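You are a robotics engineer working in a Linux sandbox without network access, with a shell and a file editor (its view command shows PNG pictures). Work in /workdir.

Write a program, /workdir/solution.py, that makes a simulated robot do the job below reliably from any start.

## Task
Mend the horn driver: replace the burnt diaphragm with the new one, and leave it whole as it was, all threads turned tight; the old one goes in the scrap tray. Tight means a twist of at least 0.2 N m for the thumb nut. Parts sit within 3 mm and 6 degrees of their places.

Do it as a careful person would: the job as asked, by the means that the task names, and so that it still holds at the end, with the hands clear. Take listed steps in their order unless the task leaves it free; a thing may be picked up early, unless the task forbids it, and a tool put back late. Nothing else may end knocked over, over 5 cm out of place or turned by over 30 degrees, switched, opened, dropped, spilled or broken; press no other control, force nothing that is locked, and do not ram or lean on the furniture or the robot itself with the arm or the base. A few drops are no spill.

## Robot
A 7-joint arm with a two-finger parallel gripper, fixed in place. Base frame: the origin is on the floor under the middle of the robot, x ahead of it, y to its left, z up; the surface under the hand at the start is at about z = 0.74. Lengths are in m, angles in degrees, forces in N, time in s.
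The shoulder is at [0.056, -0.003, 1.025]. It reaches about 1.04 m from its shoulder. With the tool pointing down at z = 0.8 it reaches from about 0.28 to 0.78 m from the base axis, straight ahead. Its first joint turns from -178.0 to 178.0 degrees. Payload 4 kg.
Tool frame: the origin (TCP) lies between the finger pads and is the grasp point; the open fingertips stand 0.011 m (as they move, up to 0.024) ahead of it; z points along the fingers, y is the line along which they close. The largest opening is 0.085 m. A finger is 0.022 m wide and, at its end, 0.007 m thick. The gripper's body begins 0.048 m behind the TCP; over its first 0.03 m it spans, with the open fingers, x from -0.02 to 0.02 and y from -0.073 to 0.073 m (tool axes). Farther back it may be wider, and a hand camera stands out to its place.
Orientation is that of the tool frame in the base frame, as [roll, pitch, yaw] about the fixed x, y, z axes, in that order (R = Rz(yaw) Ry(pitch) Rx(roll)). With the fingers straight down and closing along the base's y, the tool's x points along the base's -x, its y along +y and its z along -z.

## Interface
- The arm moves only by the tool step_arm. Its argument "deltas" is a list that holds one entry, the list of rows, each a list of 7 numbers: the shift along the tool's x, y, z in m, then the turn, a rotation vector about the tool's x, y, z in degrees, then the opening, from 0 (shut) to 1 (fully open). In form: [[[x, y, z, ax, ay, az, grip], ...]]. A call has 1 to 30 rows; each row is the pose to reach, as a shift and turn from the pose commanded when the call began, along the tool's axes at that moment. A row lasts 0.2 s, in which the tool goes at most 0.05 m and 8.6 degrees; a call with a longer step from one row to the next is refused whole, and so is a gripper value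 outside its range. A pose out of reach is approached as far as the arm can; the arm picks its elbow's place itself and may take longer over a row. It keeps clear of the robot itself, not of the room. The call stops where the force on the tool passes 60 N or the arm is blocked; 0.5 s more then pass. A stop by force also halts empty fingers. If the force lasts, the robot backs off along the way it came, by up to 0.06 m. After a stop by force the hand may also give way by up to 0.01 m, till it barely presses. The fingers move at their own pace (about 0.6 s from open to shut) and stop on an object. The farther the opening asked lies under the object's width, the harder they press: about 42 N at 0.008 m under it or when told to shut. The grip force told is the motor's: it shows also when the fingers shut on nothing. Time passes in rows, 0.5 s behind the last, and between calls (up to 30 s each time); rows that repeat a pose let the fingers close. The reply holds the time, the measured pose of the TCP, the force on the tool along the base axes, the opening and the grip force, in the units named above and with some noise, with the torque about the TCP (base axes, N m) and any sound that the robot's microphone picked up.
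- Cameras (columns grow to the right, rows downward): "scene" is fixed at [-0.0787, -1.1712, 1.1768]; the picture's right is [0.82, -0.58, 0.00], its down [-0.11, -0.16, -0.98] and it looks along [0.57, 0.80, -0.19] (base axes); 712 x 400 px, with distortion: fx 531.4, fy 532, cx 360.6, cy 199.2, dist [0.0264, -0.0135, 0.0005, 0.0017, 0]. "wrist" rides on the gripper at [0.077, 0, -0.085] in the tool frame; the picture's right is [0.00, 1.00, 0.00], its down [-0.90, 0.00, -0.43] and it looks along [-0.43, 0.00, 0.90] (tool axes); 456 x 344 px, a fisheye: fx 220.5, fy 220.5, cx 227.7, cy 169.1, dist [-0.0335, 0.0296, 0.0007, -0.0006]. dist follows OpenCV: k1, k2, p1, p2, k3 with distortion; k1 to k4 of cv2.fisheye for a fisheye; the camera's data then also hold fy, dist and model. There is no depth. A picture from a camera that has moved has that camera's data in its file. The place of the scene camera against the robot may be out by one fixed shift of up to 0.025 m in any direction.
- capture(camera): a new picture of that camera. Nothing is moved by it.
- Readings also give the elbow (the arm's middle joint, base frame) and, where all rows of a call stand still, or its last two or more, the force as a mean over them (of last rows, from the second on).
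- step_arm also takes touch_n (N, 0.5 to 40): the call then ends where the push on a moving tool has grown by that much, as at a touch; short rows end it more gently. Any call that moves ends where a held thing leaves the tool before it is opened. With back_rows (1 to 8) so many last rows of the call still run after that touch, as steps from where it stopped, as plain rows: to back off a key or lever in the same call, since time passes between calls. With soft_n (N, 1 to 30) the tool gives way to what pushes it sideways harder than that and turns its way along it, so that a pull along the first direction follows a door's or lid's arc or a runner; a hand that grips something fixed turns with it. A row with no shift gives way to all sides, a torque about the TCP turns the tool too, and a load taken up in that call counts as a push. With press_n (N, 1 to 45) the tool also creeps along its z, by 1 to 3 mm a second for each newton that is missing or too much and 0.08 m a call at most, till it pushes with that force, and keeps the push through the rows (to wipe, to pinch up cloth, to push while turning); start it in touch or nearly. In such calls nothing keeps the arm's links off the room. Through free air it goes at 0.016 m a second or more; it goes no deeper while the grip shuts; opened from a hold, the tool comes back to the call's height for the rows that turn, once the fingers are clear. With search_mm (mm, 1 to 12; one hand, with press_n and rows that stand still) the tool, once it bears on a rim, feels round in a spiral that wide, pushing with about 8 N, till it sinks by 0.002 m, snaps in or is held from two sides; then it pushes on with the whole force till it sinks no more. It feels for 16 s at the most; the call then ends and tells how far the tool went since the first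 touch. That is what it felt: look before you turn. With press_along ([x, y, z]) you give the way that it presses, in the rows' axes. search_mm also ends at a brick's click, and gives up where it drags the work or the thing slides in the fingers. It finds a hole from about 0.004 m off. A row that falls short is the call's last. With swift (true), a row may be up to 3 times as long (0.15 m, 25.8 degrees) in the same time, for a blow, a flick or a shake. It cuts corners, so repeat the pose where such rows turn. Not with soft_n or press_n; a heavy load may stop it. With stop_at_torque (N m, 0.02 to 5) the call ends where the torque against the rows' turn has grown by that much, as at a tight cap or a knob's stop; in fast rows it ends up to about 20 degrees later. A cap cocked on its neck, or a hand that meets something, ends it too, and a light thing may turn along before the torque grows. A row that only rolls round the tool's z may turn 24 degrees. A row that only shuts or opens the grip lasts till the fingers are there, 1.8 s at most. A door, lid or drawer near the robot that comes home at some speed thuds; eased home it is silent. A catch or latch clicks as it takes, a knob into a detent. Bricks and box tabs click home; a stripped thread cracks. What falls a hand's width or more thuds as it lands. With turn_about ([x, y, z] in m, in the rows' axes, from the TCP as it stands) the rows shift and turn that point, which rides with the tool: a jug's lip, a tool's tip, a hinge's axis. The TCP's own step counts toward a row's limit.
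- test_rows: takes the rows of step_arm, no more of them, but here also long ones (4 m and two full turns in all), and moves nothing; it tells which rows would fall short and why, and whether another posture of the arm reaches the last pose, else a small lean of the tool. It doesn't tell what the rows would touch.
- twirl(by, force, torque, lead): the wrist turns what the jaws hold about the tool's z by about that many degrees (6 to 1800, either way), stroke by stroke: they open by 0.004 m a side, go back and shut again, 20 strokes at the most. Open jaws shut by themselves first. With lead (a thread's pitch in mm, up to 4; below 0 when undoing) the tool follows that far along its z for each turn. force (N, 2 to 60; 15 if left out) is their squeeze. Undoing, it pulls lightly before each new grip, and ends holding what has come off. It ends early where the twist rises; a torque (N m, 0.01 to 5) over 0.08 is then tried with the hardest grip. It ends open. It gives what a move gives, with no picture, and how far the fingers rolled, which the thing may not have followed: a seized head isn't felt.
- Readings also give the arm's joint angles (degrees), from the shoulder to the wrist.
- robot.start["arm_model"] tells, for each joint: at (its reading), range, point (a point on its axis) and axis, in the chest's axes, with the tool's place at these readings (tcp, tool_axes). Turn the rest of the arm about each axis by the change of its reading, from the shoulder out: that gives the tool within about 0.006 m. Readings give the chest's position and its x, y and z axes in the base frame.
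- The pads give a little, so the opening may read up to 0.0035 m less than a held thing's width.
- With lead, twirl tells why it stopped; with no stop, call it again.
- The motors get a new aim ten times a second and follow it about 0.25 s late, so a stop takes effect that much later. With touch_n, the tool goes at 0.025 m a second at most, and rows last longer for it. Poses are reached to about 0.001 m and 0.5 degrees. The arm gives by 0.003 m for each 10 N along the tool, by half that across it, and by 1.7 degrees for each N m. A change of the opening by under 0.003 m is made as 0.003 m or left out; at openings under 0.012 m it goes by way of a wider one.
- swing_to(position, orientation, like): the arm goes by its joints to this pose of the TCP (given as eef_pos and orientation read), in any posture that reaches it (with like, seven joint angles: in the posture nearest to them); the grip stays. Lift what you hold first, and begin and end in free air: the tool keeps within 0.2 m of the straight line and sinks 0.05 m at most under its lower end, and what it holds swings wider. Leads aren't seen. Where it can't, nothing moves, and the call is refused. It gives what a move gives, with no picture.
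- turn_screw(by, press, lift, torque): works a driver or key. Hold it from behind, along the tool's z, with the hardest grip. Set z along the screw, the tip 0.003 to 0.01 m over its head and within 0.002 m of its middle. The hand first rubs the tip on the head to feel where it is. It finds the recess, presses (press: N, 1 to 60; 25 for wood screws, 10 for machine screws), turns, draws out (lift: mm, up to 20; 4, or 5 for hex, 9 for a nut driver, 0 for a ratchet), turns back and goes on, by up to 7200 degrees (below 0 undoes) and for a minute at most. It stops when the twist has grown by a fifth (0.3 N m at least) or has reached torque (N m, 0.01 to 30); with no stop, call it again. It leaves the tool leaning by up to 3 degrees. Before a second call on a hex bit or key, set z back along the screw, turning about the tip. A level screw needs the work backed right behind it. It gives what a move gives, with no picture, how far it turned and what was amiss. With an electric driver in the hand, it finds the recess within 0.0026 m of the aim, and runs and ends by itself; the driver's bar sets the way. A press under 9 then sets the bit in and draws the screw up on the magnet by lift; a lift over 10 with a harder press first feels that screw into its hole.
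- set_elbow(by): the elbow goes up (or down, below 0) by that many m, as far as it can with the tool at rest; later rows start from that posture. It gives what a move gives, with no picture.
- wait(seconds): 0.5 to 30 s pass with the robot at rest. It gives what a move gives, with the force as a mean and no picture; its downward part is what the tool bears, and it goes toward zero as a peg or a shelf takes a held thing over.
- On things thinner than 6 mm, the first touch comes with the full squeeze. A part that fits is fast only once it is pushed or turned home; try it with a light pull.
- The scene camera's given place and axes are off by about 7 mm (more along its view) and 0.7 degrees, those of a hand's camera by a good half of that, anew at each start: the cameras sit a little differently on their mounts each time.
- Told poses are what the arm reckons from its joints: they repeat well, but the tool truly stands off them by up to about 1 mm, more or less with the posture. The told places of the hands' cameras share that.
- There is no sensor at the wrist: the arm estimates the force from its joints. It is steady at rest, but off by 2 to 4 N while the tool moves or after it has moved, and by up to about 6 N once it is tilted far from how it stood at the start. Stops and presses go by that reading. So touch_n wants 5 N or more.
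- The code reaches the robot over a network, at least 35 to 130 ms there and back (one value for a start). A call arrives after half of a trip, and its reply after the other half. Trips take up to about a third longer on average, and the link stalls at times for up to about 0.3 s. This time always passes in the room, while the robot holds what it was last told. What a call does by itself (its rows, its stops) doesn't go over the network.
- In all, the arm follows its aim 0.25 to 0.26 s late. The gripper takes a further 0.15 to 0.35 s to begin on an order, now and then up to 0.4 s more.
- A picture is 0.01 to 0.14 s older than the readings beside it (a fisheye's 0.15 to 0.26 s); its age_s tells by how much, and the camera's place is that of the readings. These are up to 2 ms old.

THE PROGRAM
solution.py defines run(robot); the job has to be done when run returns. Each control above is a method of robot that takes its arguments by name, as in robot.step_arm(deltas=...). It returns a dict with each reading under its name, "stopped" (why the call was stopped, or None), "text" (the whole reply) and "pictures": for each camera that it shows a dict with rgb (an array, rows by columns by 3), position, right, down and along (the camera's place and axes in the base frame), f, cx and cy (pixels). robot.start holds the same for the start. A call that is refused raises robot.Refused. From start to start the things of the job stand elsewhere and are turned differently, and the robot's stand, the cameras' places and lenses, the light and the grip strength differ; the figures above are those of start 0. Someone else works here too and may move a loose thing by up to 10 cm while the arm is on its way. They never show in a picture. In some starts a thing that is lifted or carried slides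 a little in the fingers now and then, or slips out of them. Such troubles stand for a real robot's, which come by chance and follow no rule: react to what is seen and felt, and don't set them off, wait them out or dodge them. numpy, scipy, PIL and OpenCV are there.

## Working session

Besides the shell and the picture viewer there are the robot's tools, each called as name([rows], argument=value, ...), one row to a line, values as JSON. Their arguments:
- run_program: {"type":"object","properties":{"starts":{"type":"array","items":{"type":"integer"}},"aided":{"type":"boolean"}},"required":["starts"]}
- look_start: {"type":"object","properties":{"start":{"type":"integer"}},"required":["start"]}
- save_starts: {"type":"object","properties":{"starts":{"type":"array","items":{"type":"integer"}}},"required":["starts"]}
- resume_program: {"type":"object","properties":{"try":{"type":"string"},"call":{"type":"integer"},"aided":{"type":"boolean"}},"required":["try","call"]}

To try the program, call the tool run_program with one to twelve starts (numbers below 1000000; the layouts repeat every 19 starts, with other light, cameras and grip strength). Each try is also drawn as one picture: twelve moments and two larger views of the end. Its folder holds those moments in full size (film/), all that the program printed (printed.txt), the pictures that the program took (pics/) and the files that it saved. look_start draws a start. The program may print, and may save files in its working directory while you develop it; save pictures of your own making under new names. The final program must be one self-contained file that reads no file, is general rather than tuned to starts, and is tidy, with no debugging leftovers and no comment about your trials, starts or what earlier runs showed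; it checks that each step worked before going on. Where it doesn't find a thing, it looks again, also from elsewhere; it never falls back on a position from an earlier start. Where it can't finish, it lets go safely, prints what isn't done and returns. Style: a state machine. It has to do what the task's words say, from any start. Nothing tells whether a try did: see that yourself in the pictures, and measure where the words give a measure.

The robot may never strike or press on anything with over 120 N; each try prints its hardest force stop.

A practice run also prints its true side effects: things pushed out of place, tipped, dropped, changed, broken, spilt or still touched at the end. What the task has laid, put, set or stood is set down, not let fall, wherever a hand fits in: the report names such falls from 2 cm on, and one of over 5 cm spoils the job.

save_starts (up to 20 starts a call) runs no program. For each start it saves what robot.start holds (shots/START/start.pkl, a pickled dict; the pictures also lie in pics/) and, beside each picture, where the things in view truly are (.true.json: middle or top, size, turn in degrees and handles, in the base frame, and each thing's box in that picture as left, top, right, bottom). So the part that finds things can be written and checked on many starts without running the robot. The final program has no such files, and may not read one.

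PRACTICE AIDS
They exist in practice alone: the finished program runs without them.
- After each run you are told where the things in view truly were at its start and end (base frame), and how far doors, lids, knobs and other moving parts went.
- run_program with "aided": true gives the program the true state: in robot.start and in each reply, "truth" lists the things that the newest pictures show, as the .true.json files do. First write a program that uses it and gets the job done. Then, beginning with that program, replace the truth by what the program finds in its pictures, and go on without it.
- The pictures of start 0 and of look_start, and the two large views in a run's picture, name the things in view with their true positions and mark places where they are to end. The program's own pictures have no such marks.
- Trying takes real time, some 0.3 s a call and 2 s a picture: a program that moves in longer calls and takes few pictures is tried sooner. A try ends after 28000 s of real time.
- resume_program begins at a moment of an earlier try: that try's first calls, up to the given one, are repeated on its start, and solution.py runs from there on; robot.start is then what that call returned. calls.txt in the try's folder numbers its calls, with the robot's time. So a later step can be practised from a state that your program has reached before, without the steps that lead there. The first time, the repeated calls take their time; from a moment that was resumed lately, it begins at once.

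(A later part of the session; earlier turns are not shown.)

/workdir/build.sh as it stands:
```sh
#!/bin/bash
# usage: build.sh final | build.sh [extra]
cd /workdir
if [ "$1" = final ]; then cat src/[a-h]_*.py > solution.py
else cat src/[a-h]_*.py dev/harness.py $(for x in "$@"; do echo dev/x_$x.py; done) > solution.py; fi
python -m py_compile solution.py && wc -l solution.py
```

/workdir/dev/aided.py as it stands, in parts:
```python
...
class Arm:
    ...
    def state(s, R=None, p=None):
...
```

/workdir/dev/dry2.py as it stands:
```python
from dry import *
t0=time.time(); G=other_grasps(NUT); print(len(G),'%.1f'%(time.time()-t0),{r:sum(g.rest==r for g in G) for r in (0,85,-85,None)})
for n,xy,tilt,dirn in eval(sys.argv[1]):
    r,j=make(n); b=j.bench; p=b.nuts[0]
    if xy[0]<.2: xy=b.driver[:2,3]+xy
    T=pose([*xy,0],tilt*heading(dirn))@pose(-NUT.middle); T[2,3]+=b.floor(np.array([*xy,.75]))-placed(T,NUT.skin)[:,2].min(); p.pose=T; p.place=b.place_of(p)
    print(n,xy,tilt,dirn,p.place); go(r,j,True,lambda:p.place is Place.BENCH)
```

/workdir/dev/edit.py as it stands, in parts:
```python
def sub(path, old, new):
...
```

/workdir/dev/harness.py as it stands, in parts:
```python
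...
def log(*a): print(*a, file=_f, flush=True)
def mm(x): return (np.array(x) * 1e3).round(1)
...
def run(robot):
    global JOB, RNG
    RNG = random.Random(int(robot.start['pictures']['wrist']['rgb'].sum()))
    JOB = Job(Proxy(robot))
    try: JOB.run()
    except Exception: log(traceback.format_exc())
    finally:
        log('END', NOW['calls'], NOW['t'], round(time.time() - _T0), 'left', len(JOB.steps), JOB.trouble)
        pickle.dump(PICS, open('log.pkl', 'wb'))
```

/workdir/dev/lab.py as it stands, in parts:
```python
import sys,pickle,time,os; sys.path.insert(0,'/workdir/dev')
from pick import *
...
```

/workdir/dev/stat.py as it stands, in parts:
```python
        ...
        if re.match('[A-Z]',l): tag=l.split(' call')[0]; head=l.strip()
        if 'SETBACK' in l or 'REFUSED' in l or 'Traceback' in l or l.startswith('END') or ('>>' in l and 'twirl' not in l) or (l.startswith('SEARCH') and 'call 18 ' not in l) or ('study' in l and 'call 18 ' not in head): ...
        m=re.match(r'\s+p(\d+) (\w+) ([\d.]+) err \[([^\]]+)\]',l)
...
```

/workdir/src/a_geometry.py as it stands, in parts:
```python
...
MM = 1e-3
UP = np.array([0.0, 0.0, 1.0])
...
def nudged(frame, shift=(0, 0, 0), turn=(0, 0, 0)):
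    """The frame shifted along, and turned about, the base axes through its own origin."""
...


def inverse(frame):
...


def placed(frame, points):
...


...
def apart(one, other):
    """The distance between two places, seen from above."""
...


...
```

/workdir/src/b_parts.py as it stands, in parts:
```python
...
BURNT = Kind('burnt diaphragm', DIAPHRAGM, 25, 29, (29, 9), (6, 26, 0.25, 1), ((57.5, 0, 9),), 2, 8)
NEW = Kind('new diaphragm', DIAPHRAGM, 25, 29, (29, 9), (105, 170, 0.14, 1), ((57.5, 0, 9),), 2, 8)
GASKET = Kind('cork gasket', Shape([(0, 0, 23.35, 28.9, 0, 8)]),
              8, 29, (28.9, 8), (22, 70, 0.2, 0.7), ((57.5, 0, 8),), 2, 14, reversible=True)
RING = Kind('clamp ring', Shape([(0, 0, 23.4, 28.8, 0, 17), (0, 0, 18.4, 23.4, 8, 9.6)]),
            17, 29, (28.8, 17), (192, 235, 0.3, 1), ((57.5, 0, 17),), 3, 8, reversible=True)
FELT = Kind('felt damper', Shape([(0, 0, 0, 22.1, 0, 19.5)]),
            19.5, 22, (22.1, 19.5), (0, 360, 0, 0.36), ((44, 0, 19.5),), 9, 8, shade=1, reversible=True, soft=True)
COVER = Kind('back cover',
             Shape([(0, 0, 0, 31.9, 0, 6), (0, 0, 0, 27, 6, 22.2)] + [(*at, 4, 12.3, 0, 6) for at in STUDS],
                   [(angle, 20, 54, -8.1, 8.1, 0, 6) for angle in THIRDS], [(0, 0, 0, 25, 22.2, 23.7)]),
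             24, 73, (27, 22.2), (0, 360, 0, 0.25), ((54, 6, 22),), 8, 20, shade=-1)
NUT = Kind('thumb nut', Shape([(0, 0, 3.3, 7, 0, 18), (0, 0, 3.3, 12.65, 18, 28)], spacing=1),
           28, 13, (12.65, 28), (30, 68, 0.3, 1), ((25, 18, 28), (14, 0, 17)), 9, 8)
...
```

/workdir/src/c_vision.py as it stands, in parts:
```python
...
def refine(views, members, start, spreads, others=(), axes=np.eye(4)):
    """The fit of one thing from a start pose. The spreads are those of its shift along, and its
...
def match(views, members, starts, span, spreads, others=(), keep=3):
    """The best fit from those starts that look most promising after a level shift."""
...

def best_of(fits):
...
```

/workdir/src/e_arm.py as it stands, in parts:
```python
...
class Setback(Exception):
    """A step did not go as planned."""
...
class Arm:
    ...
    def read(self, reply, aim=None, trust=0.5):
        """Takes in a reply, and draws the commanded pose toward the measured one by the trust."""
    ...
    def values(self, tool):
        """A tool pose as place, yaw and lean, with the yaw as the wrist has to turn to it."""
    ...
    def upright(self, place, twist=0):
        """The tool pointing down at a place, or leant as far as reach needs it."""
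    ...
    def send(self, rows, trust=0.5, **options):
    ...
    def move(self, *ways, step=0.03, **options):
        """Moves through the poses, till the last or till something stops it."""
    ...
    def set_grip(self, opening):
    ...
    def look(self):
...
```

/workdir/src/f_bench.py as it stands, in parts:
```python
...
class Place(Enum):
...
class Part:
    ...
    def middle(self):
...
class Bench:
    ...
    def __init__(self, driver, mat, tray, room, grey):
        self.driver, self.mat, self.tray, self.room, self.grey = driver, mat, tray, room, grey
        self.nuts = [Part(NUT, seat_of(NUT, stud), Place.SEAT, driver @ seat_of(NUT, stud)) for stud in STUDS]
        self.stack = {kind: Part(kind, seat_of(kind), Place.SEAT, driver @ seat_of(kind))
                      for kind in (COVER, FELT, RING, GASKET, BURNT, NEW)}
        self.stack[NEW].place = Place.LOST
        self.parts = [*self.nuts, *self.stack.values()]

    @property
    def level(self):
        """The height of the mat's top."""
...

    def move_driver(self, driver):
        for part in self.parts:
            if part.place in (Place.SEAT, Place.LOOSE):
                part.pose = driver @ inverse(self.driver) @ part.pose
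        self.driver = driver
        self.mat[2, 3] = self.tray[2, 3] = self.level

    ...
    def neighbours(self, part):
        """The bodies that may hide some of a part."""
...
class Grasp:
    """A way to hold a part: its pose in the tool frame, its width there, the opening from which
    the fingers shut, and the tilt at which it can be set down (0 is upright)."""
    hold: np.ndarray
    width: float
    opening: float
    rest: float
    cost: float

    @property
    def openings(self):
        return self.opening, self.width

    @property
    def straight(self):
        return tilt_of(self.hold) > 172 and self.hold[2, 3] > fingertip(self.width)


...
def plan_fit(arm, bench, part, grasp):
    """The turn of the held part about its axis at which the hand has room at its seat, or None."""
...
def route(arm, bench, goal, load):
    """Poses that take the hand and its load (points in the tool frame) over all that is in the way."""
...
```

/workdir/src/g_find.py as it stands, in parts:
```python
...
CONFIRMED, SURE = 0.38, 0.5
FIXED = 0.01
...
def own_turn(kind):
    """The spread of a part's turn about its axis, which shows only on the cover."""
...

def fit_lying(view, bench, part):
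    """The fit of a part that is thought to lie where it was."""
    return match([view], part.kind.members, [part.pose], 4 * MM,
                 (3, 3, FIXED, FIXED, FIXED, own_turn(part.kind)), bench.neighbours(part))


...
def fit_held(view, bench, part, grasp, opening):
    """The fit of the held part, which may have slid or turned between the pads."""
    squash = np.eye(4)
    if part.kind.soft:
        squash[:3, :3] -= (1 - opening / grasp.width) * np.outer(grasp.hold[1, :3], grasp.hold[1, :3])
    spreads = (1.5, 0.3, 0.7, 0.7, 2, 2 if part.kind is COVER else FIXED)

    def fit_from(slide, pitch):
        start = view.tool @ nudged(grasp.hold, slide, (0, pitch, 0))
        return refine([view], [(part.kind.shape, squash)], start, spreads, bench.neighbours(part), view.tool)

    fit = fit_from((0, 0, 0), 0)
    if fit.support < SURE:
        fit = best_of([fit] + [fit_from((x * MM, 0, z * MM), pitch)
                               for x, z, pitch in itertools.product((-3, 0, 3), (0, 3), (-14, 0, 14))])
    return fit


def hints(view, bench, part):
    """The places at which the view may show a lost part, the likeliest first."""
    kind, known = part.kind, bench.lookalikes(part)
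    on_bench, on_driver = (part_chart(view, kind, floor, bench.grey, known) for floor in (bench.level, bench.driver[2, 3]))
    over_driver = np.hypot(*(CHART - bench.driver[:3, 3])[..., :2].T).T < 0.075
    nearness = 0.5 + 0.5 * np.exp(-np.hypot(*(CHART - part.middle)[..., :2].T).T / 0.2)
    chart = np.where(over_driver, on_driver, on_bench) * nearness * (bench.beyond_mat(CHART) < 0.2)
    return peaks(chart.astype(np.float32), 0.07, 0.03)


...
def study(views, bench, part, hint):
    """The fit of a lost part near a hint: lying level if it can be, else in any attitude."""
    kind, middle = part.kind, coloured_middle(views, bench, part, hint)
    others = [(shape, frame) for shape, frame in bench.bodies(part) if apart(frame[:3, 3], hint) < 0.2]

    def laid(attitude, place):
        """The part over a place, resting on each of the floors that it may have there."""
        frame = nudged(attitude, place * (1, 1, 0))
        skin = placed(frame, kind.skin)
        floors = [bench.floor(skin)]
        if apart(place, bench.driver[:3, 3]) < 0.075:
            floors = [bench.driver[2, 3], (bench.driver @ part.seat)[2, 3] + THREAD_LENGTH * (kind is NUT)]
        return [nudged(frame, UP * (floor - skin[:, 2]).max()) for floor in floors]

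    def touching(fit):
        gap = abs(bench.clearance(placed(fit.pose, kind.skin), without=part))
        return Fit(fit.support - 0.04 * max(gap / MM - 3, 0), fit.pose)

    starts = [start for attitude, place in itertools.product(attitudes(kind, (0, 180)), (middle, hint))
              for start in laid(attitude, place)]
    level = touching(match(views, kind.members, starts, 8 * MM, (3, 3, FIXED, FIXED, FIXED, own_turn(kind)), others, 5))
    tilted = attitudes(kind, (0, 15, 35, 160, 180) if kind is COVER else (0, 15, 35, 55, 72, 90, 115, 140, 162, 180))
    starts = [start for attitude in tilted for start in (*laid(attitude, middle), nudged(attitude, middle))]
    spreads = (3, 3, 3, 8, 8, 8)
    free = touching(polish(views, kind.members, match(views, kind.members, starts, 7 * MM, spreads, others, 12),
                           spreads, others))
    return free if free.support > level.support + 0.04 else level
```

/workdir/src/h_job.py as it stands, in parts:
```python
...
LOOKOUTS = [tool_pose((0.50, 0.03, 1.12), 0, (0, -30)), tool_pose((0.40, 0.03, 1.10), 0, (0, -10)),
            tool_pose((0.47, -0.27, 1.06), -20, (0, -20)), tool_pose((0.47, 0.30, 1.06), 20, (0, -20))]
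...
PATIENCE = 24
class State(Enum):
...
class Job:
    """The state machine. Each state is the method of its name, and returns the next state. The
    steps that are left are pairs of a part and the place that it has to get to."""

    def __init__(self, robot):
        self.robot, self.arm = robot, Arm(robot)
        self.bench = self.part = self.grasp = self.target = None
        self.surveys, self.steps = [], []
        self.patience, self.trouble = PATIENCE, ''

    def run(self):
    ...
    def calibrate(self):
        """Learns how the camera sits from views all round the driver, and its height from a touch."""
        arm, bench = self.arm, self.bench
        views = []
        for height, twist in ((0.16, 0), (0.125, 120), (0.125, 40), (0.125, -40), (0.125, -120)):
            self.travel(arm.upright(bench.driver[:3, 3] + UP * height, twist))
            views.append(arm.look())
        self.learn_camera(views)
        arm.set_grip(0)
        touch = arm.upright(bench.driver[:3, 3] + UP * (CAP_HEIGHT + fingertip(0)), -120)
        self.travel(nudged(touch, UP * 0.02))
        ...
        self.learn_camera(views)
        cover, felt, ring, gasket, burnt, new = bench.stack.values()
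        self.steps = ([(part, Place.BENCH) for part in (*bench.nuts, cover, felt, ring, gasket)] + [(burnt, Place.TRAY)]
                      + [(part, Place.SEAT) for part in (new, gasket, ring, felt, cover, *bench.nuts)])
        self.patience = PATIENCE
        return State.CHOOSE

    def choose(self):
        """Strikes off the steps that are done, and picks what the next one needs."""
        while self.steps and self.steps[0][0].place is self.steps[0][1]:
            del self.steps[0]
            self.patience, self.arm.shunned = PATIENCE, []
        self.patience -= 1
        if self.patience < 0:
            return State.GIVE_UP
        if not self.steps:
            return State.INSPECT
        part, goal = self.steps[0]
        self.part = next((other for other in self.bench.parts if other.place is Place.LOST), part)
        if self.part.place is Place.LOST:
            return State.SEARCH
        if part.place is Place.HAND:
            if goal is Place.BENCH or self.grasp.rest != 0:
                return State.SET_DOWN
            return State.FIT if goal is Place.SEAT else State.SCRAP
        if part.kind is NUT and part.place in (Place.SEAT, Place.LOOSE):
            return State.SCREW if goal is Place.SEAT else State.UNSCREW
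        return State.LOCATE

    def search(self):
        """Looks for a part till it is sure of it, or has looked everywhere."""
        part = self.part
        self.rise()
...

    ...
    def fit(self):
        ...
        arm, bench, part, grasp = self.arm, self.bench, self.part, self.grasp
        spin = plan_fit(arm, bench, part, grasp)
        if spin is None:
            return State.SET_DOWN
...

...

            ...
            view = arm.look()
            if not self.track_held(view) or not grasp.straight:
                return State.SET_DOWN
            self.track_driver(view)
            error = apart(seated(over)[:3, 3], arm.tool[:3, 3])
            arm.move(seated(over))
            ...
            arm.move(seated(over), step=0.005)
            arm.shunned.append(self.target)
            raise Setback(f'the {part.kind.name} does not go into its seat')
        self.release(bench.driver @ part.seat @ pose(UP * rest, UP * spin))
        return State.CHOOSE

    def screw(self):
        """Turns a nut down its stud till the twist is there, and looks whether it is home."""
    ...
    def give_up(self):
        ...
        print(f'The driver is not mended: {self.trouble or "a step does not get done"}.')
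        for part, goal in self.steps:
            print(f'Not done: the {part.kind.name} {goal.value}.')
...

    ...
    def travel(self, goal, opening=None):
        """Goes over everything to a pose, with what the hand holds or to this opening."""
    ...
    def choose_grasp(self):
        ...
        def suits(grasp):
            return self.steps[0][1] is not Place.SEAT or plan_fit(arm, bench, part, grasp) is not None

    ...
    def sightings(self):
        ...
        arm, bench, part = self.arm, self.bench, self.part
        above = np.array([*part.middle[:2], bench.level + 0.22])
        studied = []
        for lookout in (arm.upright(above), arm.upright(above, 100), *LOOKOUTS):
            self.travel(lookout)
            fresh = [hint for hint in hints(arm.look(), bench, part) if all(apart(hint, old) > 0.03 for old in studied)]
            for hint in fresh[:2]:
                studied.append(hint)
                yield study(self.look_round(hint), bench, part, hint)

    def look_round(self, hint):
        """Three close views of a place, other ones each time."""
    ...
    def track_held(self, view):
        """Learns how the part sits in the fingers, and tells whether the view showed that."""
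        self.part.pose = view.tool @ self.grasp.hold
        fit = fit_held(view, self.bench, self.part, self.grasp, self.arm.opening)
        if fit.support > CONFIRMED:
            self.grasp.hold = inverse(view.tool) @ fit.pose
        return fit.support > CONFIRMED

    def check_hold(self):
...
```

```bash
cd /workdir; cat > /tmp/ed.py <<'E'
import sys; sys.path.insert(0,'/workdir/dev')
from edit import sub
sub('g_find.py','''def fit_lying(view, bench, part):
    """The fit of a part that is thought to lie where it was."""
    return match([view], part.kind.members, [part.pose], 4 * MM,
                 (3, 3, FIXED, FIXED, FIXED, own_turn(part.kind)), bench.neighbours(part))
''','''def likelier(expected, other, margin=0.1):
    """The expected fit, unless the other is clearly better."""
    return other if other.support > expected.support + margin else expected


def fit_lying(view, bench, part):
    """The fit of a part that is thought to lie where it was."""
    members, others = part.kind.members, bench.neighbours(part)
    spreads = (3, 3, FIXED, FIXED, FIXED, own_turn(part.kind))
    return likelier(refine([view], members, part.pose, spreads, others),
                    match([view], members, [part.pose], 4 * MM, spreads, others))
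''')
s=open('/workdir/src/g_find.py').read(); i=s.index('    spreads = (1.5, 0.3, 0.7'); j=s.index('def hints(')
s=s[:i]+'''
    def fit_from(slide, play):
        return refine([view], [(part.kind.shape, squash)], view.tool @ nudged(grasp.hold, slide),
                      (1.5, 0.3, play, FIXED, play, own_turn(part.kind)), bench.neighbours(part), view.tool)

    steady = fit_from((0, 0, 0), FIXED)
    slid = best_of(fit_from((x * MM, 0, z * MM), 1.5) for x, z in itertools.product((-6, -2, 2, 6), repeat=2))
    return likelier(steady, slid) if np.linalg.norm((slid.pose - steady.pose)[:3, 3]) > 3 * MM else steady


'''+s[j:]
s=s.replace("return free if free.support > level.support + 0.04 else level","return likelier(level, free, 0.04)")
open('/workdir/src/g_find.py','w').write(s)

sub('h_job.py','''        """Learns how the part sits in the fingers, and tells whether the view showed that."""
        self.part.pose = view.tool @ self.grasp.hold
        fit = fit_held(view, self.bench, self.part, self.grasp, self.arm.opening)
        if fit.support > CONFIRMED:
            self.grasp.hold = inverse(view.tool) @ fit.pose
        return fit.support > CONFIRMED
''','''        """Learns how the part sits in the fingers. If it has slid, the grasp is not sure any more."""
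        part, grasp = self.part, self.grasp
        part.pose = view.tool @ grasp.hold
        fit = fit_held(view, self.bench, part, grasp, self.arm.opening)
        if fit.support > CONFIRMED - 0.05:
            grasp.hold = inverse(view.tool) @ fit.pose
        grasp.sure &= fit.support > CONFIRMED - 0.05 and np.linalg.norm((fit.pose - part.pose)[:3, 3]) < 3 * MM
''')
sub('f_bench.py','''    the fingers shut, and the tilt at which it can be set down (0 is upright)."""''','''    the fingers shut, the tilt at which it can be set down (0 is upright), and how awkward it is."""''')
sub('f_bench.py','''    cost: float

''','''    cost: float
    sure: bool = True

''')
sub('h_job.py','''            if not self.track_held(view) or not grasp.straight:
                return State.SET_DOWN
''','''            self.track_held(view)
            if not grasp.sure:
                return State.SET_DOWN
''')
sub('h_job.py','''        spin = plan_fit(arm, bench, part, grasp)
        if spin is None:''','''        spin = plan_fit(arm, bench, part, grasp)
        if spin is None or not grasp.sure:''')
sub('h_job.py','''            arm.shunned.append(self.target)
            raise Setback(f'the {part.kind.name} does not go into its seat')
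''','''            arm.shunned.append(self.target)
            grasp.sure = False
            if part.kind is not NEW and self.patience < PATIENCE // 2:
                bench.beneath(part).place = Place.LOST
            raise Setback(f'the {part.kind.name} does not go into its seat')
''')
sub('f_bench.py','''    def move_driver(self, driver):''','''    def beneath(self, part):
        """The part that this one rests on in the mended driver."""
        return self.stack[COVER] if part.kind is NUT else self.layers[self.layers.index(part) - 1]

    def steps(self):
        """What is left to do, in order: pairs of a part and the place that it has to get to."""
        burnt = self.stack[BURNT]
        if burnt.place is Place.TRAY:
            missing = list(itertools.dropwhile(lambda part: part.place is Place.SEAT, self.layers))
            off = [part for part in (*self.nuts, *missing[:0:-1]) if missing and part.place in (Place.SEAT, Place.LOOSE)]
        else:
            missing = self.layers
            off = [part for part in (*self.nuts, *missing[:0:-1]) if part.place is not Place.BENCH]
        nuts = [nut for nut in self.nuts if missing or nut.place is not Place.SEAT]
        return ([(part, Place.BENCH) for part in off] + [(burnt, Place.TRAY)] * (burnt.place is not Place.TRAY)
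                + [(part, Place.SEAT) for part in (*missing, *nuts)])

    def move_driver(self, driver):''')
sub('f_bench.py','''        self.parts = [*self.nuts, *self.stack.values()]
''','''        self.layers = [self.stack[kind] for kind in (NEW, GASKET, RING, FELT, COVER)]
        self.parts = [*self.nuts, *self.stack.values()]
''')
sub('h_job.py','''    """The state machine. Each state is the method of its name, and returns the next state. The
    steps that are left are pairs of a part and the place that it has to get to."""''','''    """The state machine. Each state is the method of its name, and returns the next state. It
    gives up when its patience, which each step forward renews, has run out."""''')
sub('h_job.py','''        self.bench = self.part = self.grasp = self.target = None
        self.surveys, self.steps = [], []
        self.patience, self.trouble = PATIENCE, ''
''','''        self.bench = self.part = self.goal = self.grasp = self.target = None
        self.surveys = []
        self.fewest_steps, self.patience, self.trouble = np.inf, PATIENCE, ''
''')
sub('h_job.py','''        cover, felt, ring, gasket, burnt, new = bench.stack.values()
        self.steps = ([(part, Place.BENCH) for part in (*bench.nuts, cover, felt, ring, gasket)] + [(burnt, Place.TRAY)]
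                      + [(part, Place.SEAT) for part in (new, gasket, ring, felt, cover, *bench.nuts)])
        self.patience = PATIENCE
''','')
s=open('/workdir/src/h_job.py').read(); i=s.index('    def choose(self):'); j=s.index('    def search(self):')
s=s[:i]+'''    def choose(self):
        """Picks what the next step needs. A lost part is found first, with an empty hand."""
        steps = self.bench.steps()
        if len(steps) < self.fewest_steps:
            self.fewest_steps, self.patience, self.trouble, self.arm.shunned = len(steps), PATIENCE, '', []
        self.patience -= 1
        if self.patience < 0:
            return State.GIVE_UP
        if not steps:
            return State.INSPECT
        part, self.goal = steps[0]
        lost = [other for other in self.bench.parts if other.place is Place.LOST]
        if self.holding:
            if lost or part is not self.part or self.goal is Place.BENCH or self.grasp.rest != 0:
                return State.SET_DOWN
            return State.FIT if self.goal is Place.SEAT else State.SCRAP
        self.part = lost[0] if lost else part
        if lost:
            return State.SEARCH
        if part.kind is NUT and part.place in (Place.SEAT, Place.LOOSE):
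            return State.SCREW if self.goal is Place.SEAT else State.UNSCREW
        return State.LOCATE

'''+s[j:]
open('/workdir/src/h_job.py','w').write(s)
sub('h_job.py',"for part, goal in self.steps:","for part, goal in self.bench.steps() if self.bench else []:")
sub('h_job.py',"self.steps[0][1] is not Place.SEAT or","self.goal is not Place.SEAT or")
sub('h_job.py','''        above = np.array([*part.middle[:2], bench.level + 0.22])
        studied = []
        for lookout in (arm.upright(above), arm.upright(above, 100), *LOOKOUTS):
            self.travel(lookout)
            fresh = [hint for hint in hints(arm.look(), bench, part) if all(apart(hint, old) > 0.03 for old in studied)]
            for hint in fresh[:2]:
                studied.append(hint)
                yield study(self.look_round(hint), bench, part, hint)
''','''        last = part.middle * (1, 1, 0)
        studied = []
        for lookout in (*(arm.upright(last + UP * (bench.level + 0.22), twist) for twist in (0, 100)), *LOOKOUTS):
            self.travel(lookout)
            found = hints(arm.look(), bench, part)
            fresh = (hint for hint in (*found[:1], last, *found[1:]) if all(apart(hint, old) > 0.03 for old in studied))
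            for hint in itertools.islice(fresh, 2):
                studied.append(hint)
                yield study(self.look_round(hint), bench, part, hint)
''')
E
python /tmp/ed.py; sed -i "s/'left', len(JOB.steps)/'left', len(JOB.bench.steps()) if JOB.bench else None/" dev/harness.py; cat dev/dry.py | head -60; grep -n "steps" dev/dry2.py
```

```text
from lab import *
import lab, types
CAL=pickle.load(open('/tmp/cal2.pkl','rb'))
class Refused(Exception): pass
class Fake:
    Refused=Refused
    def __init__(s,n):
        s.start=pickle.load(open(f'/workdir/shots/{n%19}/start.pkl','rb')); s.T=tool_pose((.5,0,1.0),0); s.g=.085; s.rows=0; s.job=None; s.calls=0; s.least=1
    def reply(s,stopped=None):
        j=s.job; w=j.grasp.width if j and j.grasp and s.g<j.grasp.width-.005 and s.g>0 else None
        return dict(eef_pos=s.T[:3,3].tolist(),orientation=Rotation.from_matrix(s.T[:3,:3]).as_euler('xyz',degrees=True).tolist(),opening=w or s.g,gripper_force=30 if w else 0,stopped=stopped)
    def step_arm(s,deltas,**k):
        prev=np.zeros(6); assert 1<=len(deltas[0])<=30,len(deltas[0]); s.calls+=1
        for r in deltas[0]:
            d=np.array(r[:6])-prev; prev=np.array(r[:6]); roll=abs(d[3])+abs(d[4])<1e-6
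            assert np.linalg.norm(d[:3])<=.05 and np.linalg.norm(d[3:])<=(24 if roll else 8.6),d
            T=s.T@pose(r[:3],r[3:6]); s.rows+=1
            if s.job.arm.stretch(T)>s.job.arm.span+.0015: print('   OUT OF REACH',s.job.arm.stretch(T))
            c=s.job.bench.hand_clearance(T,(round(r[6]*.085,3),),s.job.part) if s.rows%2 else 1
            if c<-.0012: print('   CLEAR %.4f'%c,s.job.state,s.job.part.kind.name)
        s.T=T; s.g=r[6]*.085; return s.reply()
    def twirl(s,**k): s.g=.038; s.job.part.pose=s.job.bench.driver@s.job.part.seat; return s.reply('torque asked')
def make(n):
    C,D,mat,tray,room,grey=CAL[n]; r=Fake(n); j=Job(r); r.job=j; j.arm.read(r.reply()); b=j.bench=Bench(D,mat.copy(),tray.copy(),room,grey)
    nd=things(load(f'013_start{n}')[0],'new diaphragm')[0]; p=b.stack[NEW]; p.pose=pose([*nd['centre'][:2],.748]); p.place=Place.BENCH
    cover,felt,ring,gasket,burnt,new=b.stack.values()
    j.steps=([(p,Place.BENCH) for p in (*b.nuts,cover,felt,ring,gasket)]+[(burnt,Place.TRAY)]+[(p,Place.SEAT) for p in (new,gasket,ring,felt,cover,*b.nuts)])
    j.arm.look=lambda:types.SimpleNamespace(tool=j.arm.tool)
    def touch(t,beyond=0): j.arm.move(t); return 0
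    j.touch_down=touch
    lab.fit_lying=lambda v,b,p:Fit(1,p.pose); lab.fit_on_stud=lab.fit_lying; lab.fit_driver=lambda v,b,**k:Fit(1,b.driver)
    lab.fit_held=lambda v,b,p,g,o:Fit(1,v.tool@g.hold); lab.spot_tray=lambda v,f,g:b.tray
    def search():
        p=j.part; t=tilt_of(p.pose)
        if p.kind is NUT and 60<t<110: p.pose=nudged(p.pose,turn=unit(np.cross(UP,p.pose[:3,2]))*(71-t)); p.pose[2,3]+=b.floor(p.middle)-placed(p.pose,NUT.skin)[:,2].min()
        elif t<65: p.pose=pose([*p.middle[:2],b.floor(p.middle)])
        p.place=b.place_of(p); j.rise(); return State.CHOOSE
    j.search=search
    return r,j
def go(r,j,verbose=True,until=None):
    j.state=State.CHOOSE
    while j.state is not State.DONE and not (until and until()):
        t0=time.time(); st=j.state
        try: j.state=getattr(j,st.name.lower())()
        except Setback as e: print('   SETBACK',st,e); j.state=j.recover(st,e)
        if verbose and st in(State.SET_DOWN,State.SCRAP,State.TAKE) or time.time()-t0>4: print('  ',st.name,j.part.kind.name,j.part.place.name,j.part.middle,'tilt %.0f'%tilt_of(j.part.pose),'tw %.0f lean'%j.arm.twist(j.target),j.arm.values(j.target)[4:].round(),'w',j.grasp.width,j.grasp.opening,'rest',j.grasp.rest,'%.1fs'%(time.time()-t0))
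if __name__=='__main__':
    for n in eval(sys.argv[1]):
        r,j=make(n); t0=time.time(); spots=[]
        ol=j.lay
        def lay(f): spots.append((j.part.kind.name[:4],*(f[:2,3]*1000).round().astype(int).tolist(),*([round(tilt_of(f))] if tilt_of(f)>.1 else []))); ol(f)
        j.lay=lay; go(r,j,False); print(n,j.bench.driver[:2,3],'rows',r.rows,'calls',r.calls,'cpu %.0f'%(time.time()-t0),spots)
```

```bash
cd /workdir; sed -i '/j.steps=/d' dev/dry.py; (cd dev; python dry.py "(19,33)"); cat > dev/x_drop.py <<'E'
_travel = Job.travel
DROPS = dict(n=0, last=None)
def travel(s, goal, opening=None):
    arm = s.arm
    key = (id(s.part), s.goal)
    if s.holding and key != DROPS['last'] and NOW['state'] in ('set_down', 'fit', 'scrap') and apart(goal[:3, 3], arm.aim[:3, 3]) > 0.03:
        DROPS['last'] = key
        if RNG.random() < (0.6 if s.part.kind is NUT else 0.45):
            ways = route(arm, s.bench, goal, placed(s.grasp.hold, s.part.kind.skin))
            cum = np.cumsum([0] + [np.linalg.norm(a[:3, 3] - b[:3, 3]) for a, b in zip([arm.aim] + ways, ways)])[1:]
            k = int(np.searchsorted(cum, cum[-1] * RNG.uniform(0.25, 0.9))); k = min(max(k, 2), len(ways) - 1)
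            grip = arm.grip
            arm.move(*ways[:k - 1])
            arm.grip = s.grasp.width + 0.006
            arm.move(*ways[k - 1:k + 1]); arm.send([[0] * 6] * 3); arm.set_grip(grip)
            DROPS['n'] += 1
            log('  INJECTED DROP', s.part.kind.name, mm(arm.tool[:3, 3]), 'from driver', mm(apart(arm.tool[:3, 3], s.bench.driver[:3, 3])), 'gripping', arm.gripping)
            s.check_hold()
    return _travel(s, goal, opening)
Job.travel = travel
E
sed -i "s/if 'SETBACK' in l or/if 'INJECT' in l or 'SETBACK' in l or/" dev/stat.py; ./build.sh drop
```

```text
The driver is mended.
19 [0.61 0.  ] rows 2157 calls 271 cpu 8 [('thum', 596, 140), ('thum', 584, -136), ('thum', 656, -148), ('back', 728, 176), ('felt', 464, 8), ('clam', 728, -136), ('cork', 452, 92), ('burn', 716, -329, 2)]
The driver is mended.
33 [0.71 0.  ] rows 2164 calls 272 cpu 7 [('thum', 632, 116), ('thum', 584, -40), ('thum', 632, -112), ('back', 632, 236), ('felt', 572, 32), ('clam', 560, 116), ('cork', 656, -184), ('burn', 687, -331)]
1827 solution.py
```

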